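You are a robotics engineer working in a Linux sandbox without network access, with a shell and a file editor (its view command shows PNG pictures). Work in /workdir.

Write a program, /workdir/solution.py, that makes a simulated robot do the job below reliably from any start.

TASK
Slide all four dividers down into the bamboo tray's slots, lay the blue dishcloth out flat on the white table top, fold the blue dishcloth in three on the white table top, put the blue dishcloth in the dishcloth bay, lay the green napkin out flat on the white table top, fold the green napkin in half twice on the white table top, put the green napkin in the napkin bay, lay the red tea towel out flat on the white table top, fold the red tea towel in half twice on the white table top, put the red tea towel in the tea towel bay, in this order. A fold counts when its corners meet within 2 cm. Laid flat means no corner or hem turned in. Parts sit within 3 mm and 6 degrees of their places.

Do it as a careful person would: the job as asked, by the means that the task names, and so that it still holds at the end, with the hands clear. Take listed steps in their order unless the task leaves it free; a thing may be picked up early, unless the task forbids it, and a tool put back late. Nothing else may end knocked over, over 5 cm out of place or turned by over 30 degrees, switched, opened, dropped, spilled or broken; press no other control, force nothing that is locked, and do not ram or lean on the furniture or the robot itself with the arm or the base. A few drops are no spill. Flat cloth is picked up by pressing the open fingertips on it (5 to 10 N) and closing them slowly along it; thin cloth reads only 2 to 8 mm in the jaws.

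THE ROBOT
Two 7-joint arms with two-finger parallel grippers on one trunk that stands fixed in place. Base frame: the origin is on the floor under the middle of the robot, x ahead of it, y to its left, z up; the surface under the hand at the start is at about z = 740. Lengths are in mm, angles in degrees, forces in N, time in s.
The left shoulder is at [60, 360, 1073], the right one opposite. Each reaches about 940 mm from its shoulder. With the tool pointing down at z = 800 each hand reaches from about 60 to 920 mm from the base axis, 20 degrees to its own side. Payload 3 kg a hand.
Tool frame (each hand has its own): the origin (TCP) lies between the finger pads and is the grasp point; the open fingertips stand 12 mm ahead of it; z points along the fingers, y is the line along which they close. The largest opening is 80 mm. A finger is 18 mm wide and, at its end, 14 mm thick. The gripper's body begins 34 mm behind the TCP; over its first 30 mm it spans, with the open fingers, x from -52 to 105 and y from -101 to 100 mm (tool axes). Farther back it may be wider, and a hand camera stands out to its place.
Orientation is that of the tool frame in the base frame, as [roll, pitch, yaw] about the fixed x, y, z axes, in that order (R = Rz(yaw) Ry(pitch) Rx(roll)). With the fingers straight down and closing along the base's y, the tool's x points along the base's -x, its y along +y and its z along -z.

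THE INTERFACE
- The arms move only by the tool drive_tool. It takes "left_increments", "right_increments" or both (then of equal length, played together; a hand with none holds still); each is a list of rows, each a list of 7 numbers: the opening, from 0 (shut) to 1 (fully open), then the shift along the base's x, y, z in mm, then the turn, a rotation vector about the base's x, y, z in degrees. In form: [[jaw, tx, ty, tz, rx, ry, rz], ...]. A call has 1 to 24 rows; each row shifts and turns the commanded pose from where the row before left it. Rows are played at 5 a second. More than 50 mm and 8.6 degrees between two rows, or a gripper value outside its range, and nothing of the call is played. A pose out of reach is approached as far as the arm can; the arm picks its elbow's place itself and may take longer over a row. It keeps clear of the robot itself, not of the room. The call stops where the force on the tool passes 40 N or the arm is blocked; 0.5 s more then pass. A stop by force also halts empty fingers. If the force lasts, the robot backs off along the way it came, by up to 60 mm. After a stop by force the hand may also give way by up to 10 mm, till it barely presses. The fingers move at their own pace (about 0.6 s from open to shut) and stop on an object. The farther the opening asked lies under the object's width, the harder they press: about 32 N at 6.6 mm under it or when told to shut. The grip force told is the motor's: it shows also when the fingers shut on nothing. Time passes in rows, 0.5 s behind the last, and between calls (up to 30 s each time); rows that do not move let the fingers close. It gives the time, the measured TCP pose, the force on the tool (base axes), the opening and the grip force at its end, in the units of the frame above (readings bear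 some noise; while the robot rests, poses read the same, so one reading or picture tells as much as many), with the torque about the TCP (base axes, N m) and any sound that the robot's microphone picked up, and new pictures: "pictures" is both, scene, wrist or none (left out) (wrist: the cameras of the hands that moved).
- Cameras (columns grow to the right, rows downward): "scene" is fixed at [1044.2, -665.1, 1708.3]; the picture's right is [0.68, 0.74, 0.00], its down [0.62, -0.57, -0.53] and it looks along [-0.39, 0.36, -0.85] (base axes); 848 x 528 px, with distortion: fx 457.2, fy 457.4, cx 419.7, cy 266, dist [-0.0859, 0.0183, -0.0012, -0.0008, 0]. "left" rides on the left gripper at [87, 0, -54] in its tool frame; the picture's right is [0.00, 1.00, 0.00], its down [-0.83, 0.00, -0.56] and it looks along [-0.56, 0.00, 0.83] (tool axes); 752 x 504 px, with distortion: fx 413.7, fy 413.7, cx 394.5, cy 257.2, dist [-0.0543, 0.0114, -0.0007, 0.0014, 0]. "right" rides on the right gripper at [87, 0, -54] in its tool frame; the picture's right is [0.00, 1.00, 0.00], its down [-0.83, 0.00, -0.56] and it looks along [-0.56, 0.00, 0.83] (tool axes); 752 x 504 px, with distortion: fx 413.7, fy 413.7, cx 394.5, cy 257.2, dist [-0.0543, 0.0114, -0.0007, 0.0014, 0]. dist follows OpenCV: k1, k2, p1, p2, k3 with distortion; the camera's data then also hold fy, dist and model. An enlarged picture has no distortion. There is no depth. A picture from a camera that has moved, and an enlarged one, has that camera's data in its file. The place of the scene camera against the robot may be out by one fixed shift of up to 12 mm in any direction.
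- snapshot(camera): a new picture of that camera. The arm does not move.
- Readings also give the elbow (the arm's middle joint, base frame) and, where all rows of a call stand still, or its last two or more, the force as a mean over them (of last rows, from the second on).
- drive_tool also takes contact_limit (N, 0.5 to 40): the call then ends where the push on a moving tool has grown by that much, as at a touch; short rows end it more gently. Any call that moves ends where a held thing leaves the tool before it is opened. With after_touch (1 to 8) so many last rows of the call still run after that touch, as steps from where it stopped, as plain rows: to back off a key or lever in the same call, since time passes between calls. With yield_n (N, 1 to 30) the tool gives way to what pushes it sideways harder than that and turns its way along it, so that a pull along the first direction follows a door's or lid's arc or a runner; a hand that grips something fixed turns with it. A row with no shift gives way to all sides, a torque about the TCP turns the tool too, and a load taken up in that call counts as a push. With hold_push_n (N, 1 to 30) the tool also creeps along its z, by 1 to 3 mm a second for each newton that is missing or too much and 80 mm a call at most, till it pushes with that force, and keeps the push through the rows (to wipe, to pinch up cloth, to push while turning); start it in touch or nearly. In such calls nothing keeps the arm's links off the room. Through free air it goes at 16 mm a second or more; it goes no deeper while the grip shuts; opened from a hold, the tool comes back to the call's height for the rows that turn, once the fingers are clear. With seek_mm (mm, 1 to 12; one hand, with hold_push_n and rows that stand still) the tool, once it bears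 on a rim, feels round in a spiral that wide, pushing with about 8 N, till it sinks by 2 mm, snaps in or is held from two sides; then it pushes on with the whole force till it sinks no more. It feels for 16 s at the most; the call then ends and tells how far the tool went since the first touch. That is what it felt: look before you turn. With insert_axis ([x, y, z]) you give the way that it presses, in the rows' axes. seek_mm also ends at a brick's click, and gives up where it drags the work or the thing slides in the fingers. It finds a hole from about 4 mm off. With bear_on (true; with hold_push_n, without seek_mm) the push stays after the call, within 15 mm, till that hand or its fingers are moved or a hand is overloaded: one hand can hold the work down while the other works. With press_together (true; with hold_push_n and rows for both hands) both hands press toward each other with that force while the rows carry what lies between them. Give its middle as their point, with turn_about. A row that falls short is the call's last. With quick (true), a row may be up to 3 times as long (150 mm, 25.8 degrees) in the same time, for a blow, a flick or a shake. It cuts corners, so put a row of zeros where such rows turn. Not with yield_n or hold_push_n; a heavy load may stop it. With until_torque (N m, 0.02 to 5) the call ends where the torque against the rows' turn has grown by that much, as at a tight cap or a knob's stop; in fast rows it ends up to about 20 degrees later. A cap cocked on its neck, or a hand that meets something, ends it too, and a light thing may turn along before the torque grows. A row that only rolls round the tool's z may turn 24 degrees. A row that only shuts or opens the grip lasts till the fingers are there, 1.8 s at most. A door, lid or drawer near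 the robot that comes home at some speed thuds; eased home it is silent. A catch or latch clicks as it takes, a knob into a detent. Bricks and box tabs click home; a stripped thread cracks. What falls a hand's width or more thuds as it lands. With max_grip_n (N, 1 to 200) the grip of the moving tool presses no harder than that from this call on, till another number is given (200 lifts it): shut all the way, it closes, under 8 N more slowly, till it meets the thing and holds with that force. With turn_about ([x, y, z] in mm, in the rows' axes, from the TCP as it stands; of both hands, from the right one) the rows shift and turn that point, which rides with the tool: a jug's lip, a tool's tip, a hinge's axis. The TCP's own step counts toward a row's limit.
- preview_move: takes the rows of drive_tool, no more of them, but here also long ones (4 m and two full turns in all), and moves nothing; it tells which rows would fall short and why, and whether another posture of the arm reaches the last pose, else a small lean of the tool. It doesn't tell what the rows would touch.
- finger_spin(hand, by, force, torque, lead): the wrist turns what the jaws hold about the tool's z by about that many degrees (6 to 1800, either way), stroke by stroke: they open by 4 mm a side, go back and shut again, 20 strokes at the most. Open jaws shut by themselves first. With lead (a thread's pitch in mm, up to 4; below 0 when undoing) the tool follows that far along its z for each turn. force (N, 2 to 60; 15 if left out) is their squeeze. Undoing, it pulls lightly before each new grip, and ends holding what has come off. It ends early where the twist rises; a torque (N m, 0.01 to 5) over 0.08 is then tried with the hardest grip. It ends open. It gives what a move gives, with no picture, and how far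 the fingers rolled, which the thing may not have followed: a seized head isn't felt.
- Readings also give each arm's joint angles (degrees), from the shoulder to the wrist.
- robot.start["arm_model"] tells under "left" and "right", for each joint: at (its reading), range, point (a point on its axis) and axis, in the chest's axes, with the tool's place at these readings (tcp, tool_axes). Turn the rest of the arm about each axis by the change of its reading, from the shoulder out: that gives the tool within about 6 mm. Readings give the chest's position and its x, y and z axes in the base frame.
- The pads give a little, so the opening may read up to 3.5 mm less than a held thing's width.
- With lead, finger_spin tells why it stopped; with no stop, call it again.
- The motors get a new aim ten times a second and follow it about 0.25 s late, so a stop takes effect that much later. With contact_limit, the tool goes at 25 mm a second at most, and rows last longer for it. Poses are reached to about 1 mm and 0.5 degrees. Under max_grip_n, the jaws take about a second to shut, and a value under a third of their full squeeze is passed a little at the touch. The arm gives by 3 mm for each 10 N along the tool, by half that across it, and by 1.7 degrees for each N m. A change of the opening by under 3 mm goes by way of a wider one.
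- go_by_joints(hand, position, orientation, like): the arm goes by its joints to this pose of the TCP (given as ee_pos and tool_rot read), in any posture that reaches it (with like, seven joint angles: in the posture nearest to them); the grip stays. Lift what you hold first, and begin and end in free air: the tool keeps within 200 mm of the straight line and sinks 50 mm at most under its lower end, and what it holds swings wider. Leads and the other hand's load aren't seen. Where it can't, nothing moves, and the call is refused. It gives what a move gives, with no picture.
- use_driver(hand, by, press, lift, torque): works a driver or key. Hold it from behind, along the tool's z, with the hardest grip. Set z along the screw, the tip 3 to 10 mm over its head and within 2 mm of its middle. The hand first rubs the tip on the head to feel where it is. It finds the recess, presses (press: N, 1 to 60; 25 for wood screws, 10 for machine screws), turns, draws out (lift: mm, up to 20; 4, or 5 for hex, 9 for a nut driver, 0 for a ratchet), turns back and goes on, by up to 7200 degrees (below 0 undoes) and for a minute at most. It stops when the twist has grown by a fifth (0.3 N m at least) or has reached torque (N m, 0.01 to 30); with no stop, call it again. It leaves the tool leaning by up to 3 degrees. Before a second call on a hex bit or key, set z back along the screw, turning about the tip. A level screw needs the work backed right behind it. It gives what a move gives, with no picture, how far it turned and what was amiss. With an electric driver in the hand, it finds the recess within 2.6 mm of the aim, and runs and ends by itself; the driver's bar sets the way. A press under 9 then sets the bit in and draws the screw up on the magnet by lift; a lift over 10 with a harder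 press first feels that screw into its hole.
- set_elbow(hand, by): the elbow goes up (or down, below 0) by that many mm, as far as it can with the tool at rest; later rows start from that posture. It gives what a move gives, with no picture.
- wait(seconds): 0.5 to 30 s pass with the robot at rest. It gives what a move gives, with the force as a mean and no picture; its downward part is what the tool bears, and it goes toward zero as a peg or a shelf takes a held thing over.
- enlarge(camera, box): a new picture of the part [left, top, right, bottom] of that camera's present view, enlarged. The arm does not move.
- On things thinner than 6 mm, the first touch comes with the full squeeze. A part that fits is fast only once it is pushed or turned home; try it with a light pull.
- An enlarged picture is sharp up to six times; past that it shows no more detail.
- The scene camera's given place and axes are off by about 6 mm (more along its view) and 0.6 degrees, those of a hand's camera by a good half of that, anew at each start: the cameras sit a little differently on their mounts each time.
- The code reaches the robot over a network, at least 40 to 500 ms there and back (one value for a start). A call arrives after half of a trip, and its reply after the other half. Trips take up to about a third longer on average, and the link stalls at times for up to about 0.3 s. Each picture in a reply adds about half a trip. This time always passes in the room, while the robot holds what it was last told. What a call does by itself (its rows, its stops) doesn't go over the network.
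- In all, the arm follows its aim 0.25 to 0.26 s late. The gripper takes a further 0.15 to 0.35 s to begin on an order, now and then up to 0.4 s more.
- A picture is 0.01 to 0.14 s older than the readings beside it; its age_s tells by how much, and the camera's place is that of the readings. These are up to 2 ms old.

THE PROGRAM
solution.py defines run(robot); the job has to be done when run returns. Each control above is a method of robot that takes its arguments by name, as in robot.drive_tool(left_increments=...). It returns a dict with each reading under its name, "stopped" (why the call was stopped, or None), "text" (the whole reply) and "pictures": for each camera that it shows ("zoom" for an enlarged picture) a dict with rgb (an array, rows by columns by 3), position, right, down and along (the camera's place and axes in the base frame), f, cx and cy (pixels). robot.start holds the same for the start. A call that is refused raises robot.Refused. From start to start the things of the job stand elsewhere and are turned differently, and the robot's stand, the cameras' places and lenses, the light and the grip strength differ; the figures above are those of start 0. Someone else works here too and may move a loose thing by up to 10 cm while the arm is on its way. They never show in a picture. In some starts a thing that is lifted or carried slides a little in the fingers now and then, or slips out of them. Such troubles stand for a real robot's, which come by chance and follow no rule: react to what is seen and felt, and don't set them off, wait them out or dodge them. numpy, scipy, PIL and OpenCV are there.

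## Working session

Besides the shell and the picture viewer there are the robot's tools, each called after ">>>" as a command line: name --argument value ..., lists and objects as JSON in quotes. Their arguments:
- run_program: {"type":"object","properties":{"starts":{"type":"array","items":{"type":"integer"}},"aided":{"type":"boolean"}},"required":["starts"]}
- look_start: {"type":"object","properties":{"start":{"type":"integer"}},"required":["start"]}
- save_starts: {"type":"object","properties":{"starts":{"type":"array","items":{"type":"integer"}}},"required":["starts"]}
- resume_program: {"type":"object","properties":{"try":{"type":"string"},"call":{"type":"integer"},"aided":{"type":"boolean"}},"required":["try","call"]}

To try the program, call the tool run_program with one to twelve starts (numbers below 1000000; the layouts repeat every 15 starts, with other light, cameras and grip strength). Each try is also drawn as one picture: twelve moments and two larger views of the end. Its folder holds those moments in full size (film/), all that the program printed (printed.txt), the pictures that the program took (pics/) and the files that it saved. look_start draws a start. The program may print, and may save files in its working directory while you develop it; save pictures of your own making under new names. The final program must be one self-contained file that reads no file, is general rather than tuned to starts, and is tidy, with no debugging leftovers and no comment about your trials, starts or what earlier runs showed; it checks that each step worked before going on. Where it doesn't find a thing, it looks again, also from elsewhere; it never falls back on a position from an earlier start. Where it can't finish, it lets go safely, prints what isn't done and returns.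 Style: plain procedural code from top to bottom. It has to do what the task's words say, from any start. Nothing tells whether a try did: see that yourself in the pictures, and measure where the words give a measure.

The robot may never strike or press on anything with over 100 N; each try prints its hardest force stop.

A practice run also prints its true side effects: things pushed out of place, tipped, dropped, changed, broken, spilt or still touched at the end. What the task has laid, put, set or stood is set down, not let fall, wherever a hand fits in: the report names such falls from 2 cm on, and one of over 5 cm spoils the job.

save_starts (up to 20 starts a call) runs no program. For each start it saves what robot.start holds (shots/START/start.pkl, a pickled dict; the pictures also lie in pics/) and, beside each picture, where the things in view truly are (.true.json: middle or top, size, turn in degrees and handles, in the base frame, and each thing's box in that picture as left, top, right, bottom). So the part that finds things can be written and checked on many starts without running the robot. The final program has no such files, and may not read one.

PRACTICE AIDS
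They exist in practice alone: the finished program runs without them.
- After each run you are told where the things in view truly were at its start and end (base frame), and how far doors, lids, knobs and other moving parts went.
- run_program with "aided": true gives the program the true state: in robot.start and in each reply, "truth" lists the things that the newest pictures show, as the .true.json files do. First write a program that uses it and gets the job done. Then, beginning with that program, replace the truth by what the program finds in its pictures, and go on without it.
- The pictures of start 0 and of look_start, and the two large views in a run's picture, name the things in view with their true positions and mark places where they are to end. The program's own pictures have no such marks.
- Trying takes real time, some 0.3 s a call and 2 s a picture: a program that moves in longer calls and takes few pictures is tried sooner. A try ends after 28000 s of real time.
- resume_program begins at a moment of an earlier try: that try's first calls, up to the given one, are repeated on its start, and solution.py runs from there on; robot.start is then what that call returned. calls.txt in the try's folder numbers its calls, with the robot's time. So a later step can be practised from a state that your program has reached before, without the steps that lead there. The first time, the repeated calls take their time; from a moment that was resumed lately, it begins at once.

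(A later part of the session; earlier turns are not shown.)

```bash
cd /workdir; python3 tmp/seq.py 039; cat tmp/seq.py; cat exp13.py; cat exp7.py; cat dev.py
```

```text
039_start180 
   G@81: T0.27 pB pB s284 a s183 c1.0 D0.70 + <flat@204> <folded once@227> <folded once@254> <folded once@273> <crumpled@323> T0.27 pF s331 a s191 c0.43 pB s303 a s189 c1.0 D0.58 + A0.86 A0.85 s196 c1.0 D0.74 + <flat@580> <crumpled@599> A1.00 s230 c1.0 D0.77 + <flat@645> <folded once@670> <folded once@688> <folded@734>
039_start181 
   R@105: T0.23 pF s408 a s221 c0.99 D0.83 + <flat@214> <flat@230> <folded once@264> <crumpled@314> T0.27 pF s433 a s323 c1.0 D0.73 + <flat@426> <folded once@456> <folded@514> T0.27 pF s431 a s326 c1.0 D0.72 + <flat@615> <folded once@646> <folded once@667> <crumpled@714> T0.27
039_start182 
   G@78: T0.28 pF s290 a s215 c0.82 T0.44 pB s306 a s207 c1.0 D0.72 + <flat@303> <flat@322> <folded once@350> <crumpled@398> T0.29 pF s252 pT pT s237 c0.08 pF s238 c0.0 pT s243 c0.28 pB s268
039_start183 
   R@99: T0.09 pF s221 c0.09 pT s407 a s191 c0.97 D0.70 + T0.77 s226 c0.93 D0.70 + A0.83 s228 c1.0 D0.84 + D1.00 + <flat@382> <folded once@411> <folded@457> T0.25 T0.25 pF s426 a s295 c0.99 D0.66 + A0.78 s215 c0.99 D0.79 + D1.00 + <flat@655> <folded once@681> <folded@731>
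039_start184 
   G@89: T0.35 pF s306 a a s186 c1.0 D0.71 + A0.93 s227 c1.0 D0.69 + <flat@271> <folded once@297> <folded@344> T0.26 T0.26 pB s277 a s157 c1.0 D0.67 + A0.88 s233 c1.0 D0.77 + <flat@532> <folded once@557> <folded once@578> <crumpled@623> T0.16 pF s157
039_start185 
   R@106: T0.10 T0.10 pF s403 a s348 c1.0 D0.83 + <flat@255> <folded once@281> <crumpled@332> T0.27 T0.27 T0.27 pF s434 a s310 c1.0 D0.77 + <flat@493> <folded once@526> <folded@572> T0.26 pF s434 a s320 c1.0 D0.81
039_start186 
   G@81: T0.32 pB s289 a a s181 c0.98 D0.65 + A0.88 s194 c0.89 D0.68 + A1.00 s223 c0.87 D0.69 + T1.01 s213 c1.0 D0.81 + <flat@384> <folded once@415> <folded once@433> <crumpled@478> T0.28 pB s273 a s186 c0.83 D0.63 + T0.90 s336 a a s192 c0.21
039_start187 
   R@106: T0.19 pF s431 a s219 c1.0 D0.85 + D1.01 + <flat@241> <folded once@278> <folded@332> T0.26 pF s435 a s346 c0.97 D0.80 + <flat@452> <folded once@484> <crumpled@533> T0.27 pF s435 a s323 c1.0 D0.80 + <flat@659> <folded once@690> <folded@741>
039_start188 
   G@75: T0.32 s331 a s201 c1.0 D0.74 + A0.99 s230 c1.0 D0.77 + A1.02 s199 c1.0 D0.75 + T1.02 pF s316 a s179 c1.0 D0.68 + A0.97 s233 c1.0 D0.71 + A1.02 s224 c1.0 D0.70 + T1.02 s207 c1.0 D0.75 + A1.03 s232 c1.0 D0.76 + A1.03 s227 c1.0 D0.77 + T1.01 pF s214 c0.18 pT
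039_start189 
   R@101: T0.16 pF s397 a s313 c1.0 D0.76 + A0.98 s358 c1.0 D0.76 + <flat@256> <folded once@286> <folded once@307> <crumpled@349> T0.27 T0.26 pF s300 c0.61 pT s429 a s240 c0.78 D0.76 + A0.90 s234 c0.96 D0.76 + D0.93 + A1.02 s351 c1.0 D0.80 + <flat@645> <folded once@675> <folded@723>
039_start190 
   G@76: T0.37 pB pB s303 a s174 c0.99 D0.65 + A0.78 s211 c1.0 D0.76 + <flat@241> <folded once@266> <folded@306> T0.26 pF s230 c0.01 pT s229 c0.02 pF s247 pT s246 pF s234 c0.0 pT s239 c0.0 pF s230 c0.0 pT s214 c0.0 T0.22
039_start191 
   R@141: T0.18 pF s433 a s279 pF s434 a s326 c0.27 pF s430 a s310 pF s435 a s203 c0.83 D0.60 + D0.90 + A0.86 s242 c0.98 D0.82 + D1.02 + A1.01 s353 c1.0 D0.75 + T1.04
import sys,re,glob
for run in sys.argv[1:]:
  for f in sorted(glob.glob('runs/%s_start*/notes.txt'%run)):
    out=[]
    for l in open(f):
        m=re.match(r'\[(\d+) (\d+)\] (.*)',l)
        if not m: continue
        t,s=int(m[2]),m[3]
        if s.startswith('CLOTH'): out.append('\n   %s@%d:'%(s.split()[1][0].upper(),t))
        elif s.startswith('shot'):
            w=s.split()
            if w[2]=='take': out.append('T'+w[4])
            elif w[2]=='partner': out.append('p'+w[3][0])
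            elif w[2]=='apex': out.append('a')
            elif w[2]=='again': out.append('A'+w[3])
            elif w[2]=='draw': out.append('D'+w[3])
            elif '>' in w: out.append('<%s@%d>'%(' '.join(w[w.index('>')+1:w.index('area')]) if 'area' in w else 'None',t))
        elif s.startswith('stretched'): out.append('s%s'%s.split()[2])
        elif s.startswith('covered'): out.append('c%s'%s.split()[1])
        elif s.startswith('drawn'): out.append('+')
    print(f.split('/')[1],' '.join(out))
import sys, time, os, traceback
sys.path.insert(0, '/workdir')
import dev, rs
dev.load_src(globals()); dev.hooks(globals())
plain_shot, plain_watch = shot, watch
class Done(Exception): pass
def one_wrist(tag, hand='right'):
    state['w'] = state.get('w', 0) + 1
    im = state['robot'].snapshot(camera=hand)['pictures'][hand]['rgb'][60:, 110:660, ::-1].copy()
    cv2.putText(im, '%s %s %.1f %.1f' % (state['k'], tag, opening('left'), opening('right')), (5, 40), 0, 0.8, (0, 0, 255), 2)
    cv2.imwrite('w%02d.png' % state['w'], im)
def watch(tag, half):
    if tag.startswith('ridge') or tag in ('shut', 'peeled', 'lifted', 'hung'): one_wrist(tag)
    plain_watch(tag, half)
def shot(tag, outline, corners=(), marks=(), fold=False):
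    plain_shot(tag, outline, corners, marks, fold)
    if fold and outline is not None:
        if not tag.startswith('crumpled'):
            close_up(middle_of(outline), 0.62 * np.ptp(outline, axis=0).max() + 40, 't')
        if tag == 'folded once > folded': raise Done()
        state['robot'].cap = max(state['robot'].cap, min(state['robot'].now + 60, 770)) if not tag.endswith(('crumpled', 'bay', 'folded')) else state['robot'].cap
plain_fits = fits_size
def fits_size(outline, width, length, slack):
    return plain_fits(outline, width, length, 2.2 if length > 2 * width - 5 else slack)
plain_lay = lay_out_flat
def lay_out_flat(name, near, layered):
    return plain_lay(name, work_place(650) if state.get('refold') else near, layered or bool(state.get('refold')))
def run(robot):
    robot = dev.Logged(robot); begin(robot)
    k = state['k'] = int(os.getcwd().split('start')[-1])
    names = list(CLOTHS); name = names[1 + k % 2]
    state['watched'] = (); state['close ups'] = True
    state['lift'] = (30, 22)[k // 2 % 2]; state['inset'] = (1, 5, 1)[k // 4 % 3]
    try:
        survey(); state['home'] = state['tray'].copy()
        dev.dump_dividers(globals())
        calibrate_left_camera()
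        dev.bin_cloth(globals(), names[0])
        clear_work_area([names[2 - k % 2]])
        robot.cap = 680
        note('CLOTH', name)
        for _ in range(9):
            try:
                note('RESULT', name, put_away(name)); break
            except Done:
                state['refold'] = True
                if robot.now > 600: break
    except dev.Cap:
        note('CAPPED')
    except Exception:
        note(traceback.format_exc())
import sys, time, os, traceback
sys.path.insert(0, '/workdir')
import dev
dev.load_src(globals()); dev.hooks(globals())
def attempt(robot, seconds, step, *args):
    robot.cap = robot.now + seconds
    try:
        return step(*args)
    except dev.Cap:
        note('CAPPED')
    except Exception:
        note(traceback.format_exc())
    finally:
        robot.cap = 1e9
def run(robot):
    robot = dev.Logged(robot); begin(robot)
    k = state['k'] = int(os.getcwd().split('start')[-1])
    names = list(CLOTHS)
    state['watched'] = ('held', 'lifted', 'down', 'towed')
    survey(); state['home'] = state['tray'].copy()
    done = attempt(robot, 420, put_in_dividers); note('DIVIDERS', done)
    if not done: let_go(HANDS)
    attempt(robot, 100, put_tray_back); attempt(robot, 100, calibrate_left_camera)
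    for n, name in enumerate(names):
        if robot.now > 1330: break
        note('CLOTH', name)
        attempt(robot, 150, clear_work_area, names[n + 1:])
        result = attempt(robot, min(430, 1500 - robot.now), put_away, name); note('RESULT', name, result)
        if result != 'in its bay' and n < 2: attempt(robot, 60, dev.drop_cloth, globals(), name)
    attempt(robot, 60, set_down_cloth); attempt(robot, 60, put_tray_back); go(both(*map(park, HANDS)))
"""Development helpers: loads the source parts into one namespace and logs the calls."""
import glob, time, json, os, pickle
import numpy as np, cv2
def load_src(ns, parts=None):
    for f in sorted(glob.glob('/workdir/src/*.py')):
        if parts is None or os.path.basename(f)[0] in parts:
            exec(compile(open(f).read(), f, 'exec'), ns)
class Logged:
    def __init__(s, robot):
        s.r = robot; s.start = robot.start; s.Refused = robot.Refused; s.t0 = time.time(); s.n = 0; s.now = 0; s.cap = 1e9
        s.log = open('calls.log', 'w'); s.truth = robot.start.get('truth')
    def __getattr__(s, name):
        def call(**kw):
            if s.now > s.cap: raise Cap()
            r = getattr(s.r, name)(**kw); s.n += 1; s.now = r.get('time') or s.now
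            if r.get('truth'): s.truth = r['truth']
            opts = {k: v for k, v in kw.items() if 'increments' not in k}
            hs = [h for h in ('left', 'right') if h + '_increments' in kw]
            nrows = len(kw[hs[0] + '_increments']) if hs else 0
            line = '%d real %.0f sim %s %s rows %d %s' % (s.n, time.time() - s.t0, r.get('time'), name, nrows, opts)
            for h in hs:
                line += ' | %s %s %s f %s w %s' % (h[0], r[h + '_ee_pos'], r[h + '_tool_rot'], r.get(h + '_mean force', r[h + '_force']), r[h + '_grip_width']) + ' j ' + str([round(a) for a in r[h + '_joint angles']])
            if hs:
                tail = r['text'].split('chest axes')[-1].split('\n', 1)
                if len(tail) > 1: line += ' || ' + tail[1].replace('\n', ' / ')[:170]
                odd = [l for l in r['text'].split('chest axes')[0].split('\n') if l and not l.startswith(('time', 'left_', 'right_', 'chest')) and 'joints allow' not in l]
                if odd: line += ' ## ' + ' / '.join(odd)[:250]
            s.log.write(line + '\n'); s.log.flush()
            return r
        return call
def things(truth, name): return [t for t in truth if t['name'] == name]
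def load(f):
    c = json.load(open(f[:-4] + '.json'))
    c = {k: (np.array(v) if isinstance(v, list) else v) for k, v in c.items()}
    c['rgb'] = cv2.imread(f)[..., ::-1].copy()
    return c
def top(ns, cam, box, z=742, step=1.0, grid=True):
    im = ns['sample'](cam['rgb'], ns['project'](cam, ns['plane_grid'](box, z, step)))[..., ::-1].copy()
    if grid:
        for x in range(int(np.ceil(box[0] / 50) * 50), int(box[1]), 50):
            r = int((x - box[0]) / step); cv2.putText(im, str(x), (0, r + 4), 0, 0.35, (0, 0, 255), 1)
            for y in range(int(np.ceil(box[2] / 50) * 50), int(box[3]), 50):
                c = int((y - box[2]) / step); cv2.drawMarker(im, (c, r), (0, 0, 0), cv2.MARKER_CROSS, 3)
        for y in range(int(np.ceil(box[2] / 50) * 50), int(box[3]), 50):
            cv2.putText(im, str(y), (int((y - box[2]) / step) - 10, 10), 0, 0.35, (0, 0, 255), 1)
    return im
def quiet(ns):
    """Send the program's prints to notes.txt."""
    import builtins
    f = open('notes.txt', 'w'); np.set_printoptions(precision=2, suppress=True, linewidth=200)
    def p(*a):
        r = ns['state'].get('robot'); builtins.print('[%s]' % getattr(r, 'n', ''), *a, file=f, flush=True)
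    ns['print'] = p; cv2.setNumThreads(1)
def draw(ns, view, outline, corners=(), marks=(), text='', half=None):
    c = (outline.min(0) + outline.max(0)) / 2; h = half or max(np.ptp(outline, axis=0).max() / 2 + 25, 130)
    box = (c[0] - h, c[0] + h, c[1] - h, c[1] + h); k = 2 * h / 460
    im = top(ns, view, box, 742, k)
    px = lambda p: (int((p[1] - box[2]) / k), int((p[0] - box[0]) / k))
    for p in outline[::3]: cv2.circle(im, px(p), 0, (0, 255, 255))
    for q in corners:
        if q['rating'] > 0.04:
            cv2.line(im, px(q['tip']), px(q['tip'] - 10 * ns['heading'](q['inward'])), (0, 0, 0), 1)
            cv2.putText(im, '%d/%d' % (q['rating'] * 100, q['angle']), px(q['tip'] - 14 * ns['heading'](q['inward']) - [0, 10, 0]), 0, 0.45, (160, 0, 160), 1)
    for p in marks: cv2.circle(im, px(p), 8, (0, 200, 255), 2)
    cv2.putText(im, text, (30, 30), 0, 0.55, (0, 0, 0), 2)
    return im[:460, :460]
class Cap(Exception): pass
def dump_dividers(ns):
    """Practice only: get the dividers out of the work area by the true state."""
    st, go, way, tool, at = ns['state'], ns['go'], ns['way'], ns['tool'], ns['at']
    y = st['tray'][1]
    for rep in range(7):
        ns['look']('right', (640, y + 330), 480, 90)
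        ds = [d for d in things(st['robot'].truth, 'tray divider') if d['centre'][1] > y + 200 and d['centre'][2] > 700]
        if not ds: break
        for d in sorted(ds, key=lambda d: d['centre'][0]):
            p = at(d['centre'], max(d['centre'][2] + 10, 754)); a = d['yaw'] % 180
            lean = next((l for l in range(0, 40, 2) if ns['reach_margin']('right', p, tool(a, l, a - 90)) > 0), 40)
            R = tool(a, lean, a - 90)
            go(way('right', p - 70 * R[:, 2], R, 36 if d['centre'][2] > 755 else 56, speed=600), way('right', p - 50 * R[:, 2], rows=2), way('right', p, speed=150), way('right', jaw=0))
            if st['reply']['stopped'] or ns['opening']('right') < 5:
                go(way('right', jaw=50), way('right', p + [0, 0, 100])); break
            go(way('right', p + [-20, 0, 100], speed=300), way('right', [560 + 10 * ds.index(d), y - 200, 880], tool(0), speed=600), way('right', jaw=70))
def bin_cloth(ns, name, to=None):
    st, go, way, at = ns['state'], ns['go'], ns['way'], ns['at']
    t = things(st['robot'].start['truth'], name)[0]; p = at(t['centre'], 760)
    h = 'left' if to is not None else 'right'
    if h == 'right' and ns['reach_margin'](h, p, ns['DOWN']) < -30:
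        bin_cloth(ns, name, np.array([620., 0, 0])); p = np.array([620., 0, 760])
    yaw = ns['tool'](-90 * ns['SIDE'][h])
    go(ns['both'](ns['carry'](h, p + [0, 0, 90], yaw, jaw=70, speed=500), ns['park'](ns['OTHER'][h])), ns['carry'](h, p + [0, 0, 6], yaw, speed=150), way(h, jaw=0))
    to = np.array([560 + 170 * (name[0] == 'g'), st['tray'][1] - 255, 0]) if to is None else to
    go(ns['carry'](h, at(p, 990), yaw), ns['carry'](h, at(to, 990), yaw, speed=400), ns['carry'](h, at(to, 835), yaw), way(h, jaw=70), ns['carry'](h, at(to, 950), yaw, speed=400))
def sweep_dividers(ns):
    """Practice only: shove the dividers off the near edge, by the true state."""
    st, go, way, tool, at = ns['state'], ns['go'], ns['way'], ns['tool'], ns['at']
    y = st['tray'][1]
    ds = [d for d in things(st['robot'].start['truth'], 'tray divider')]
    for rep in range(3):
        if not ds: break
        d = max(ds, key=lambda d: d['centre'][0]); x = d['centre'][0] + abs(np.cos(np.radians(d['yaw']))) * 60 + 30
        yy = d['centre'][1] if rep else np.mean([e['centre'][1] for e in ds])
        R = ns['reaching']('right', np.array([x, yy, 775]), tool(0))
        go(way('right', [x, yy, 850], R, 80, speed=600), way('right', [x, yy, 772], speed=300), way('right', [min(x, 780), yy, 770], tool(0), speed=240), way('right', [435, yy, 770], speed=240), way('right', [435, yy, 900], speed=600))
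        ns['look']('right', (640, y + 330), 480, 90)
        ds = [d for d in things(st['robot'].truth, 'tray divider') if d['centre'][1] > y + 190 and d['centre'][2] > 700]

def resumed(ns, robot, edge=460, y=-505):
    robot = Logged(robot); ns['begin'](robot); st = ns['state']
    st.update(edge=edge, tray=np.array([752., y, 740, 0, 0, 0]), drop=5, n=0, k=0, bite=0, press=7, watch=lambda tag: None); st['way round'] = 1
    return robot
def zoom(ns, p, half=110):
    st = ns['state']; cam = st['scene']; c = ns['project'](cam, np.array(p, float))
    r = st['robot'].enlarge(camera='scene', box=[int(max(c[0] - half, 0)), int(max(c[1] - half * 0.62, 0)), int(min(c[0] + half, 848)), int(min(c[1] + half * 0.62, 528))])
    st['z'] = st.get('z', 0) + 1
    cv2.imwrite('z%02d.png' % st['z'], r['pictures']['zoom']['rgb'][..., ::-1])
def restore(ns, folder):
    """Practice only: the calibration that an earlier try printed."""
    import re
    st = ns['state']
    for line in open('/workdir/runs/%s/notes.txt' % folder):
        groups = [np.array(g.split(), float) for g in re.findall(r'\[([-0-9. e]+)\]', line)[1:]]
        if ' calibrated ' in line:
            st['tray'] = groups[0]; st['mount']['right'] = groups[1]; st['edge'] = float(line.split()[-1])
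        elif re.match(r'\[\d+\] left \d+ \[', line): st['mount']['left'] = groups[0]

def hooks(ns, to_file=True):
    """note, shot and watch for the development lines of src/."""
    import builtins
    st = ns['state']; f = open('notes.txt', 'w') if to_file else None
    np.set_printoptions(precision=1, suppress=True, linewidth=250, legacy='1.25'); cv2.setNumThreads(1)
    def tidy(a):
        if isinstance(a, (float, np.floating)): return round(float(a), 2)
        if isinstance(a, dict): return {k: tidy(v) for k, v in a.items()}
        if isinstance(a, (list, tuple)): return [tidy(v) for v in a]
        return a
    def note(*a):
        builtins.print('[%s %.0f]' % (getattr(st.get('robot'), 'n', ''), st['reply']['time']), *map(tidy, a), file=f, flush=True)
    plain = ns['view_of']
    def view_of(hand):
        st['view'] = plain(hand); return st['view']
    def shot(tag, outline, corners=(), marks=(), fold=False):
        if outline is None: return note('shot', tag, None)
        st['n'] = st.get('n', 0) + 1; q = ns['quadrangle_of'](outline)
        note('shot', st['n'], tag, 'area', round(ns['area_of'](outline)), 'at', q.mean(0)[:2], ns['side_lengths'](q), np.array(ns['departure'](outline, q)))
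        if 'view' in st:
            cv2.imwrite('%s%02d.png' % ('f' if fold else 'r', st['n']), draw(ns, st['view'], outline, corners, marks, '%s %s' % (st.get('k', ''), tag), 110 if fold and np.ptp(outline, axis=0).max() < 205 else None))
    def watch(tag, half):
        if tag not in st.get('watched', ()): return
        if 'scene' not in st: st['scene'] = st['robot'].snapshot(camera='scene')['pictures']['scene']
        hs = [h for h in ns['HANDS'] if ns['aim'](h)[2] < 5] or ns['HANDS']
        p = np.mean([ns['position'](h) for h in hs], 0); p[2] = (p[2] + 740) / 2
        zoom(ns, p, half); note('watch', tag, st['z'], [ns['opening'](h) for h in hs])
    def close_up(p, half, tag):
        hand = [h for h in ns['HANDS'] if h in st['reply'].get('pictures', {})]
        if 'view' not in st or not st.get('close ups'): return
        hand = min(ns['HANDS'], key=lambda h: np.linalg.norm(ns['position'](h) - st['view']['position']))
        c = ns['project'](st['view'], np.array(p, float)); c = np.clip(c, [half, half * 0.67], [752 - half, 504 - half * 0.67])
        r = st['robot'].enlarge(camera=hand, box=[int(c[0] - half), int(c[1] - half * 0.67), int(c[0] + half), int(c[1] + half * 0.67)])
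        cv2.imwrite('c%02d%s.png' % (st['n'], tag), r['pictures']['zoom']['rgb'][..., ::-1])
    ns.update(close_up=close_up, flaw=lambda p: close_up(p, 70, 'w'))
    ns.update(note=note, print=note, view_of=view_of, shot=shot, watch=watch)

def drop_cloth(ns, name):
    """Practice only: get a cloth out of the way, wherever it is."""
    st, go, way, at = ns['state'], ns['go'], ns['way'], ns['at']
    ns['set_down_cloth']()
    for _ in range(2):
        outline, _ = ns['see_cloth'](name, ns['work_place'](650), 520)
        if outline is None: return
        h = ns['take_heap'](outline, outline.mean(0))
        if h:
            p, R, _ = ns['aim'](h); to = np.array([330., 150 * ns['SIDE'][h], 0])
            go(ns['carry'](h, at(p, 960), R), ns['carry'](h, at(to, 960), R), way(h, at(to, 820)), way(h, jaw=70), way(h, at(to, 1000)))
            return

def picture_at(d, n):
    """The pictures that logged call n returned, found by the order of the calls."""
    calls = [int(l.split()[0]) for l in open(d + '/calls.log') if "'pictures'" in l or ' snapshot ' in l or ' enlarge ' in l]
    numbers = sorted({int(os.path.basename(f)[:3]) for f in glob.glob(d + '/pics/*.png')})[1:]
    k = numbers[max(i for i, c in enumerate(calls) if c <= n)]
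    return [load(f) for f in glob.glob('%s/pics/%03d_*.png' % (d, k))]
```

```bash
cd /workdir; cat tmp/f2.py; cat mont.py; ls runs/039_start181 runs/039_start181/* | head -120; nproc; free -g
```

```text
"""Per second fold: the strip, the wrist pictures and the result."""
import sys,glob,re,cv2,numpy as np,os
rows=[]
for d in sorted(glob.glob('runs/%s_start*'%sys.argv[1])):
    L=open(d+'/notes.txt').read().split('\n')
    for l in L:
        m=re.search(r'shot (\d+) folded once > (.*?) area',l)
        if not m: continue
        n=int(m[1]); a,b=d+'/f%02d.png'%(n-1),d+'/f%02d.png'%n
        ws=[w for w in sorted(glob.glob(d+'/w*.png')) if os.path.getmtime(a)<os.path.getmtime(w)<os.path.getmtime(b)]
        c=d+'/c%02dt.png'%n
        fs=[a]+(ws[-3:] if len(ws)>2 else [None]*3)+[c if os.path.exists(c) else b]
        ims=[cv2.resize(cv2.imread(f),(w,260),interpolation=cv2.INTER_AREA) if f else np.zeros((260,w,3),np.uint8) for f,w in zip(fs,(260,320,320,320,390))]
        cv2.putText(ims[-1],d[-3:]+' '+m[2],(5,20),0,0.6,(255,0,0),2)
        rows.append(np.hstack(ims))
o=int(sys.argv[2]) if len(sys.argv)>2 else 0
print(len(rows)); cv2.imwrite('tmp/m.png',np.vstack(rows[o:o+6]))
import sys, cv2, numpy as np
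def mont(files, out, cols=2, w=752, label=True):
    ims=[]
    for f in files:
        im=cv2.imread(f) if isinstance(f,str) else f
        h=int(round(im.shape[0]*w/im.shape[1]))
        im=cv2.resize(im,(w,h),interpolation=cv2.INTER_AREA)
        if label and isinstance(f,str): cv2.putText(im,f.split('/')[-1][:-4],(4,14),0,0.5,(0,255,255),1)
        ims.append(im)
    H=max(i.shape[0] for i in ims)
    ims=[cv2.copyMakeBorder(i,0,H-i.shape[0],0,0,0) for i in ims]
    while len(ims)%cols: ims.append(np.zeros_like(ims[0]))
    cv2.imwrite(out,np.vstack([np.hstack(ims[k:k+cols]) for k in range(0,len(ims),cols)]))
if __name__=='__main__':
    mont(sys.argv[3:], 'tmp/m.png', int(sys.argv[1]), int(sys.argv[2]))
runs/039_start181/c07t.png
runs/039_start181/c08t.png
runs/039_start181/c09t.png
runs/039_start181/c15t.png
runs/039_start181/c16t.png
runs/039_start181/c22t.png
runs/039_start181/c23t.png
runs/039_start181/c24t.png
runs/039_start181/calls.log
runs/039_start181/calls.txt
runs/039_start181/f06.png
runs/039_start181/f07.png
runs/039_start181/f08.png
runs/039_start181/f09.png
runs/039_start181/f14.png
runs/039_start181/f15.png
runs/039_start181/f16.png
runs/039_start181/f21.png
runs/039_start181/f22.png
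runs/039_start181/f23.png
runs/039_start181/f24.png
runs/039_start181/film.png
runs/039_start181/notes.txt
runs/039_start181/printed.txt
runs/039_start181/r01.png
runs/039_start181/r02.png
runs/039_start181/r03.png
runs/039_start181/r04.png
runs/039_start181/r05.png
runs/039_start181/r10.png
runs/039_start181/r11.png
runs/039_start181/r12.png
runs/039_start181/r13.png
runs/039_start181/r17.png
runs/039_start181/r18.png
runs/039_start181/r19.png
runs/039_start181/r20.png
runs/039_start181/r25.png
runs/039_start181/solution.py
runs/039_start181/w01.png
runs/039_start181/w02.png
runs/039_start181/w03.png
runs/039_start181/w04.png
runs/039_start181/w05.png
runs/039_start181/w06.png
runs/039_start181/w07.png
runs/039_start181/w08.png
runs/039_start181/w09.png
runs/039_start181/w10.png
runs/039_start181/w11.png
runs/039_start181/w12.png

runs/039_start181:
c07t.png
c08t.png
c09t.png
c15t.png
c16t.png
c22t.png
c23t.png
c24t.png
calls.log
calls.txt
f06.png
f07.png
f08.png
f09.png
f14.png
f15.png
f16.png
f21.png
f22.png
f23.png
f24.png
film
film.png
notes.txt
pics
printed.txt
r01.png
r02.png
r03.png
r04.png
r05.png
r10.png
r11.png
r12.png
r13.png
r17.png
r18.png
r19.png
r20.png
r25.png
solution.py
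w01.png
w02.png
w03.png
w04.png
w05.png
w06.png
w07.png
w08.png
w09.png
w10.png
w11.png
w12.png

runs/039_start181/film:
00_0s.png
01_28s.png
02_67s.png
03_97s.png
04_123s.png
05_184s.png
06_230s.png
07_331s.png
08_405s.png
09_505s.png
10_665s.png
11_731s.png
2
               total        used        free      shared  buff/cache   available
Mem:               3           0           3           0           0           3
Swap:              0           0           0
```

```bash
cd /workdir; grep -H "folded once >" runs/039_start*/notes.txt | sed 's/runs.039_start//; s/.notes.txt//' | cut -c1-170; echo; grep -H "flat >" runs/039_start*/notes.txt | sed 's/runs.039_start//; s/.notes.txt//' | cut -c1-170; python3 tmp/f2.py 039 18
```

```text
180:[95 254] shot 8 folded once > folded once area 31300 at [644.3 -45.4] [251.5 124.3 246.8 127.4] [3.5 5.2]
180:[103 273] shot 9 folded once > folded once area 31486 at [642.9 -46. ] [125.3 251.7 125.1 252.1] [4.4 5.6]
180:[121 323] shot 10 folded once > crumpled area 17099 at [676.5 -56.3] [142.4 120.7 130.7 132.5] [5.3 7. ]
180:[281 688] shot 26 folded once > folded once area 32387 at [641.3 -42.7] [126.4 257.5 126.6 254.7] [2.1 2.2]
180:[300 734] shot 27 folded once > folded area 15637 at [502.9 -48.4] [118.3 121.6 129.2 137.6] [10.4 13.2]
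181:[118 314] shot 9 folded once > crumpled area 26499 at [653.3 -59.3] [202.2 127.  187.7 149.8] [ 9.3 15.5]
181:[191 514] shot 16 folded once > folded area 25899 at [652.4 -61.4] [200.7 128.4 187.8 142.7] [ 8.6 13.9]
181:[254 667] shot 23 folded once > folded once area 46491 at [668.3 -34.8] [127.4 376.7 134.  344.1] [11.3 13.9]
181:[272 714] shot 24 folded once > crumpled area 26129 at [656.2 -57.4] [198.9 126.1 187.5 149.8] [ 8.4 12. ]
182:[138 398] shot 11 folded once > crumpled area 17954 at [670.  -52.3] [166.6 120.5 124.5 150.4] [28.6 42.8]
183:[171 457] shot 14 folded once > folded area 24370 at [648.4  47.5] [188.3 131.1 186.9 129.6] [3.5 5.5]
183:[278 731] shot 25 folded once > folded area 25575 at [655.3  36.1] [191.7 132.  189.7 139.1] [ 9.4 13.4]
184:[126 344] shot 10 folded once > folded area 16481 at [687.7  49.7] [134.6 122.8 127.4 130.3] [6.  7.8]
184:[217 578] shot 20 folded once > folded once area 32321 at [639.1  58.7] [127.5 257.6 125.  253.6] [4.4 5.5]
184:[237 623] shot 21 folded once > crumpled area 9984 at [681.9  42.7] [ 79.6 130.2  75.3 131.6] [5.  7.6]
185:[117 332] shot 9 folded once > crumpled area 26293 at [653.1  45.6] [199.5 124.8 191.5 146.1] [ 7.9 11.7]
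185:[206 572] shot 18 folded once > folded area 25483 at [652.7  43.4] [191.7 131.4 193.1 134.8] [4.6 7.8]
186:[163 433] shot 14 folded once > folded once area 29810 at [631.5  62.6] [261.6 122.9 240.3 114.4] [6.8 5.3]
186:[181 478] shot 15 folded once > crumpled area 17730 at [682.9  45.7] [157.7 119.1 121.3 156.9] [25.4 35.4]
187:[112 332] shot 9 folded once > folded area 25594 at [656.4 -12.7] [191.5 129.1 192.4 141.8] [ 7.9 11.5]
187:[184 533] shot 16 folded once > crumpled area 26207 at [653.7 -10.3] [198.1 129.9 185.7 148.9] [ 8.1 10.8]
187:[257 741] shot 23 folded once > folded area 25284 at [656.8 -14.2] [187.4 129.6 191.2 140.7] [ 8.5 11.1]
189:[117 307] shot 10 folded once > folded once area 45730 at [654.4  54. ] [129.1 362.2 131.9 346.6] [10.1 14.8]
189:[135 349] shot 11 folded once > crumpled area 25849 at [660.9  49. ] [207.7 127.7 185.7 138.3] [6.5 8.7]
189:[285 723] shot 25 folded once > folded area 25984 at [661.3  42.4] [194.9 133.1 192.  136.6] [5.1 7.2]
190:[122 306] shot 10 folded once > folded area 16218 at [687.2  42.7] [126.6 125.2 130.6 127.5] [2.4 3.8]

180:[87 227] shot 7 flat > folded once area 31093 at [647.4 -44.2] [125.6 253.9 122.4 250.1] [ 7.4 10. ]
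180:[240 599] shot 21 flat > crumpled area 62449 at [619.1 -65.1] [247.3 250.  250.6 253.7] [6.2 9.2]
180:[273 670] shot 25 flat > folded once area 32610 at [642.7 -44.4] [128.3 257.4 125.5 257.6] [3.4 2.9]
181:[86 230] shot 7 flat > flat area 98415 at [653.7 -42.2] [373.5 264.  374.9 262.3] [4.8 5.9]
181:[99 264] shot 8 flat > folded once area 49188 at [671.5 -42. ] [376.3 129.6 377.8 132.3] [4.2 6.2]
181:[173 456] shot 15 flat > folded once area 48597 at [663.6 -49.1] [131.5 378.4 129.6 369.2] [5.  6.8]
181:[245 646] shot 22 flat > folded once area 48790 at [670.1 -39.9] [128.9 382.4 130.5 376.1] [11.6 17. ]
182:[109 322] shot 9 flat > flat area 60062 at [618.9 -40.8] [248.1 252.5 242.9 238.8] [5.8 5. ]
182:[120 350] shot 10 flat > folded once area 32217 at [646.1 -46.2] [259.8 128.9 254.9 123.5] [11.9 15.1]
183:[153 411] shot 13 flat > folded once area 47909 at [659.4  61.8] [373.7 131.  364.9 128.7] [5.3 4.4]
183:[260 681] shot 24 flat > folded once area 45871 at [667.4  60.9] [124.3 368.6 125.4 373.5] [6.5 7.5]
184:[108 297] shot 9 flat > folded once area 32351 at [640.8  56.9] [257.3 125.2 257.5 126.4] [3.7 4.1]
184:[208 557] shot 19 flat > folded once area 32352 at [639.4  58.4] [128.  259.2 124.1 253.9] [4.8 5.5]
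185:[99 281] shot 8 flat > folded once area 48868 at [666.6  55.9] [130.2 382.7 130.7 373.8] [10.1 15. ]
185:[187 526] shot 17 flat > folded once area 50298 at [670.9  52.1] [380.3 129.8 373.  135.9] [9.9 6.8]
186:[155 415] shot 13 flat > folded once area 31023 at [633.4  58.7] [265.7 124.6 248.6 119.5] [ 7.8 10.1]
187:[94 278] shot 8 flat > folded once area 47930 at [663.8   6.4] [371.8 127.8 372.4 131.6] [4.9 7.1]
187:[166 484] shot 15 flat > folded once area 46979 at [665.1   7.4] [375.  127.3 367.9 129.1] [10.9 11.8]
187:[239 690] shot 22 flat > folded once area 47364 at [663.1  11.5] [129.1 368.6 128.2 371.3] [7.8 7.2]
189:[108 286] shot 9 flat > folded once area 49188 at [659.2  51.5] [130.4 368.7 135.5 380.6] [ 7. 10.]
189:[267 675] shot 24 flat > folded once area 48287 at [659.1  55.5] [391.4 124.  376.7 130.8] [12.  15.4]
190:[104 266] shot 9 flat > folded once area 32047 at [642.7  57.2] [126.3 254.9 124.6 256.2] [2.7 3.5]
26
```

View /workdir/tmp/m.png

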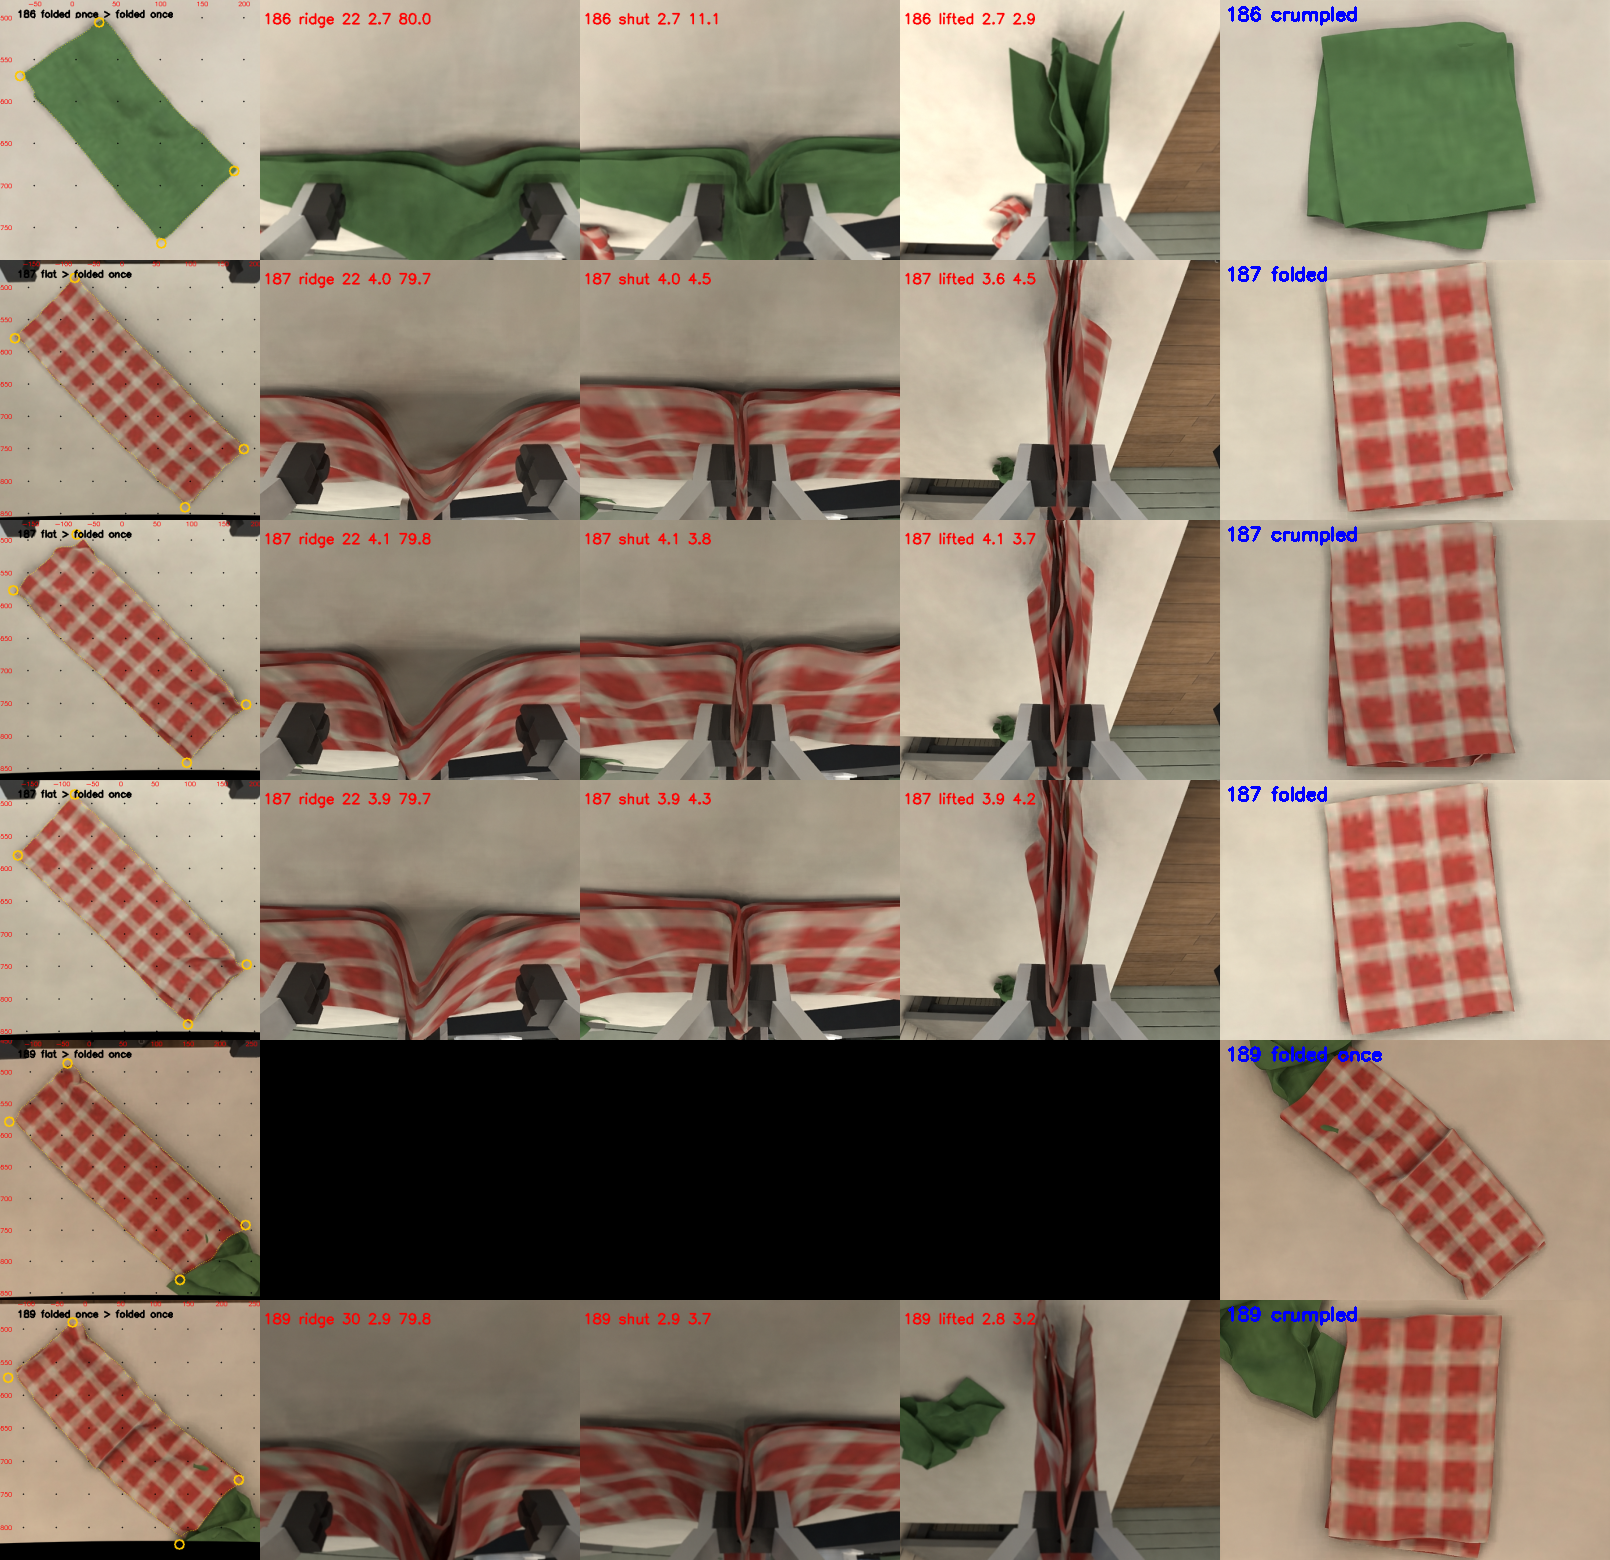

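```bash
cd /workdir; for s in 181 183 189 185 187 191; do echo == $s; sed -n '1,/CLOTH/p' runs/039_start$s/notes.txt | cut -c1-200 | tail -8; done; echo; grep -A12 "^\[28[89]" runs/039_start180/notes.txt | cut -c1-220; sed -n '289,302p' runs/039_start180/calls.log | cut -c1-420; echo; sed -n '/^\[217/,/^\[237/p' runs/039_start184/notes.txt | cut -c1-220;  sed -n '228,238p' runs/039_start184/calls.log | cut -c1-420
```

```text
== 181
[7 17] calibrated [ 752.  -555.3  740.     0.     0.     0. ] 572 [ 1.1  0.4  4.4 -0.2 -0.3 -0.2] [0.22, 0.01] 462.0
[21 60] left 128 [ 3.   0.6  4.2 -0.1 -0.1  0. ]
[24 78] shot 1 aside green napkin area 18222 at [838.  78.] [ 84.6 148.5 172.2 152.5] [33.6 16.8]
[28 91] pinch {'left': [70, 754.3, 4.6]}
[33 105] CLOTH red tea towel
== 183
[7 17] calibrated [ 751.3 -453.2  740.     0.2    0.     0. ] 529 [ 0.8  1.5  1.   0.2 -0.2 -0.1] [0.23, 0.01] 460.0
[21 58] left 193 [-7.3 -1.7  1.6 -0.5  0.7  0.3]
[24 75] shot 1 aside green napkin area 19897 at [802.1 203.3] [146.4 214.3 146.4 214.3] [55.8 74.3]
[28 88] pinch {'left': [70, 756.5, 6.9]}
[33 99] CLOTH red tea towel
== 189
[7 18] calibrated [ 751.  -454.7  740.     0.1    0.     0. ] 567 [ 0.3 -0.3  3.  -0.2  0.2  0.2] [0.2, 0.01] 460.0
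[21 60] left 207 [-2.3  0.3  1.  -0.1 -0.1 -0.2]
[24 77] shot 1 aside green napkin area 20293 at [790.3 196.5] [143.4 265.4 104.5 139.3] [33.2 42.4]
[28 91] pinch {'left': [70, 756.5, 7.0]}
[33 101] CLOTH red tea towel
== 185
[7 18] calibrated [ 752.  -455.9  740.     0.1    0.     0. ] 595 [ 3.1  0.4 -2.8 -0.1  0.  -0.2] [0.26, 0.01] 460.0
[15 43] short [347. 235. 130.  74.  64.  55.  32.  18.  18.] 3
[25 69] left 214 [-3.1  1.7 -6.7 -0.4  0.  -0.1]
[28 86] shot 1 aside green napkin area 19106 at [841.5 220.2] [144.9 107.7 172.3 190.1] [28.7 19.6]
[32 96] pinch {'left': [70, 756.8, 7.8]}
[37 106] CLOTH red tea towel
== 187
[7 18] calibrated [ 752.6 -505.4  740.     0.2    0.     0. ] 548 [ 1.   2.7  4.  -0.3 -0.1 -0.5] [0.29, 0.01] 462.0
[21 63] left 196 [-2.8  1.2 -5.  -0.5  0.2 -0.6]
[24 80] shot 1 aside green napkin area 18848 at [787.  171.9] [154.5 191.8 154.5 191.8] [73.  62.7]
[28 95] pinch {'left': [70, 756.4, 7.2]}
[33 106] CLOTH red tea towel
== 191
[7 20] calibrated [ 751.5 -454.7  740.     0.     0.     0. ] 514 [ 2.9 -0.1  5.6  0.1 -0.1 -0.1] [0.24, 0.01] 460.0
[34 94] left 163 [ 2.9 -1.7  4.2 -0.4  0.3 -0.2]
[37 113] shot 1 aside green napkin area 19584 at [786.3 194. ] [140.9 259.1 103.4 136.6] [33.7 41.5]
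[41 125] pinch {'left': [70, 756.8, 6.4]}
[46 141] CLOTH red tea towel

289 real 1853 sim 703.9 drive_tool rows 4 {} | l [598.0, -1.8, 784.0] [-179.9, 20.9, 135.7] f [0.4, 0.1, -0.2] w 2.4 j [1, 46, 28, 112, -58, 12, 30] || stops so far: 3, the hardest at 40 N
290 real 1855 sim None snapshot rows 0 {'camera': 'right'}
291 real 1895 sim 718.7 drive_tool rows 12 {} | r [666.8, -68.2, 777.5] [179.9, 21.9, -44.7] f [0.04, 0.01, 0.09] w 3.3 j [-3, 55, 30, 87, -6, 53, -113] || stops so far: 3, the hardest at 40 N
292 real 1897 sim None snapshot rows 0 {'camera': 'right'}
293 real 1912 sim 721.9 drive_tool rows 12 {} | l [581.0, -3.9, 879.4] [-179.9, 12.9, 90.2] f [0.4, 0.9, 0.0] w 2.4 j [-21, 47, 58, 111, -43, 41, -32] | r [579.8, -95.1, 881.4] [-179.8, 12.7, -89.9] f [-1.1, -0.8, -0.4] w 3.4 j [-2, 22, 27, 124, 3, 30, -70] || stops so far: 3, the hardest at 40 N
294 real 1913 sim None snapshot rows 0 {'camera': 'right'}
295 real 1944 sim 727.6 drive_tool rows 24 {} | l [523.9, -2.8, 765.9] [179.8, 13.0, 89.9] f [0.8, 0.9, 0.2] w 2.6 j [-12, 51, 44, 118, -54, 26, -22] | r [519.6, -95.3, 766.2] [179.6, 12.8, -90.0] f [-6.6, 0.9, 5.1] w 3.9 j [16, 31, 14, 132, 20, 14, -83] || stops so far: 3, the hardest at 40 N
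296 real 1954 sim 728.8 drive_tool rows 8 {} | l [570.3, -4.0, 766.2] [-179.8, 12.9, 89.6] f [1.0, -0.8, -0.9] w 2.1 j [-12, 55, 45, 110, -50, 31, -29] | r [558.4, -93.1, 759.4] [176.0, 12.3, -90.2] f [-2.5, 1.5, 1.0] w 1.7 j [15, 35, 11, 122, 17, 22, -81] || stops so far: 4, the hardest at 48 N / stopped in row 4 (right hand): the force on the tool passed its limit at 48 N (the readings are from after the stop); the
297 real 1959 sim 729.6 drive_tool rows 1 {} | l [569.0, -3.4, 765.8] [-179.7, 13.0, 89.6] f [-0.6, -0.86, 0.06] w 2.1 j [-12, 55, 45, 110, -50, 31, -29] | r [557.0, -92.9, 760.3] [176.6, 12.4, -90.0] f [-0.9, 0.97, 1.11] w 1.7 j [15, 35, 12, 123, 17, 21, -81] || stops so far: 4, the hardest at 48 N
298 real 1965 sim 731.1 drive_tool rows 1 {} | l [568.9, -3.4, 765.9] [-179.7, 13.0, 89.7] f [-0.12, -0.44, 0.21] w 59.9 j [-12, 55, 45, 110, -50, 31, -29] | r [557.7, -92.7, 760.2] [176.6, 12.4, -90.0] f [-0.1, 0.36, 0.29] w 59.4 j [15, 35, 12, 123, 17, 21, -81] || stops so far: 4, the hardest at 48 N
299 real 1967 sim 732.1 drive_tool rows 2 {} | l [568.5, -2.6, 835.8] [-179.7, 12.9, 89.7] f [-0.3, 1.1, -0.1] w 59.9 j [-17, 48, 52, 113, -44, 36, -32] | r [558.0, -92.3, 828.9] [176.6, 12.3, -90.1] f [-0.3, -0.3, -0.7] w 59.4 j [15, 26, 12, 125, 16, 28, -79] || stops so far: 4, the hardest at 48 N
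300 real 1972 sim 734.5 drive_tool rows 8 {'pictures': 'wrist', 'quick': True} | l [419.8, 471.3, 1051.0] [-179.6, 0.4, 180.0] f [0.9, 0.6, -0.4] w 59.9 j [-142, 47, 129, 149, -37, 69, 13] | r [556.1, -50.7, 1044.3] [179.9, -34.4, 0.4] f [0.2, -0.4, -0.1] w 80.1 j [24, -1, 8, 132, -45, 25, -110] || stops so far: 4, the hardest at 48 N
301 real 1973 sim None enlarge rows 0 {'camera': 'right', 'box': [260, 268, 514, 438]}

[217 578] shot 20 folded once > folded once area 32321 at [639.1  58.7] [127.5 257.6 125.  253.6] [4.4 5.5]
[222 589] pinch {'left': [54, 754.9, 2.7]}
[227 601] ridge 30 [2.7, 2.8] [-0.9  0.5 26.3] [-0.4  0.3 18.9] None
[231 610] down [[2.7, [-0.1, 0.1, 0.2]], [2.8, [-0.1, -0.3, -0.1]]] stopped in row 12 (left hand): the arm was blocked (arm near
[237 623] shot 21 folded once > crumpled area 9984 at [681.9  42.7] [ 79.6 130.2  75.3 131.6] [5.  7.6]
228 real 1682 sim None snapshot rows 0 {'camera': 'right'}
229 real 1696 sim 605.4 drive_tool rows 13 {} | l [580.5, 95.0, 879.6] [179.9, 13.5, 90.2] f [-1.1, 0.9, -0.7] w 2.7 j [-16, 27, 41, 124, -9, 30, -61] | r [579.8, 7.2, 879.5] [180.0, 13.3, -89.8] f [-0.6, -0.4, -1.1] w 2.8 j [36, 27, -2, 113, 22, 34, -73] || stops so far: 1, the hardest at 40 N
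230 real 1700 sim None snapshot rows 0 {'camera': 'right'}
231 real 1715 sim 609.9 drive_tool rows 24 {} | l [346.4, 94.4, 766.5] [179.8, 13.3, 89.9] f [-0.1, 0.1, 0.2] w 2.7 j [8, 24, 29, 159, 1, -8, -58] | r [346.7, 7.2, 767.2] [-179.9, 13.3, -89.8] f [-0.1, -0.3, -0.1] w 2.8 j [39, 26, 17, 144, 43, 0, -80] || stops so far: 2, the hardest at 40 N / stopped in row 12 (left hand): the arm was blocked (arm near the other arm); the commanded pose is now the measured one
232 real 1721 sim 611.6 drive_tool rows 2 {} | l [346.5, 94.7, 836.5] [179.9, 13.3, 89.9] f [-0.2, -0.3, -0.1] w 2.7 j [-30, 11, 67, 163, 4, 5, -58] | r [346.8, 8.0, 837.2] [-179.9, 13.3, -89.8] f [-0.5, -0.5, 0.4] w 2.8 j [47, 12, 8, 148, 34, 11, -69] || stops so far: 2, the hardest at 40 N
233 real 1735 sim 615.1 drive_tool rows 12 {} | l [692.3, 94.5, 836.5] [179.8, 13.2, 89.9] f [-0.1, 0.7, 0.1] w 2.7 j [-14, 48, 40, 98, -25, 40, -57] | r [691.4, 7.3, 837.6] [-179.9, 13.3, -89.8] f [0.1, -0.8, -1.5] w 2.8 j [32, 46, -4, 87, 22, 43, -76] || stops so far: 2, the hardest at 40 N
234 real 1741 sim 616.7 drive_tool rows 3 {} | l [692.0, 94.9, 775.0] [179.8, 13.3, 89.8] f [-0.1, -0.1, -0.6] w 2.7 j [-11, 55, 36, 96, -27, 35, -57] | r [692.1, 6.6, 774.4] [-179.9, 13.3, -89.9] f [0.7, 0.5, 0.5] w 2.8 j [30, 53, -2, 84, 22, 38, -78] || stops so far: 2, the hardest at 40 N
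235 real 1747 sim 618.6 drive_tool rows 1 {} | l [692.0, 94.9, 775.2] [179.8, 13.3, 89.9] f [0.07, -0.25, 0.33] w 59.7 j [-11, 55, 36, 96, -27, 35, -57] | r [692.0, 6.7, 774.6] [-179.9, 13.3, -89.7] f [0.07, 0.23, 0.17] w 60.1 j [30, 53, -2, 84, 22, 38, -78] || stops so far: 2, the hardest at 40 N
236 real 1750 sim 620.2 drive_tool rows 2 {} | l [692.1, 94.5, 844.9] [179.8, 13.3, 89.9] f [0.1, -0.7, 0.2] w 59.7 j [-14, 48, 40, 98, -24, 40, -58] | r [690.9, 7.9, 845.5] [-179.9, 13.3, -89.7] f [-0.7, -0.4, 1.1] w 60.1 j [32, 45, -5, 87, 22, 43, -76] || stops so far: 2, the hardest at 40 N
237 real 1754 sim 623.2 drive_tool rows 8 {'pictures': 'wrist', 'quick': True} | l [555.1, 50.7, 1046.7] [-179.9, -34.2, -0.3] f [-0.4, -0.7, 0.5] w 77.4 j [-25, -2, 57, 133, -41, 24, -113] | r [417.9, -468.7, 1048.9] [179.8, 0.0, 180.0] f [0.3, -0.4, 0.7] w 60.1 j [10, -32, -26, 151, -15, 60, -4] || stops so far: 2, the hardest at 40 N
238 real 1756 sim None enlarge rows 0 {'camera': 'left', 'box': [283, 85, 531, 252]}
```

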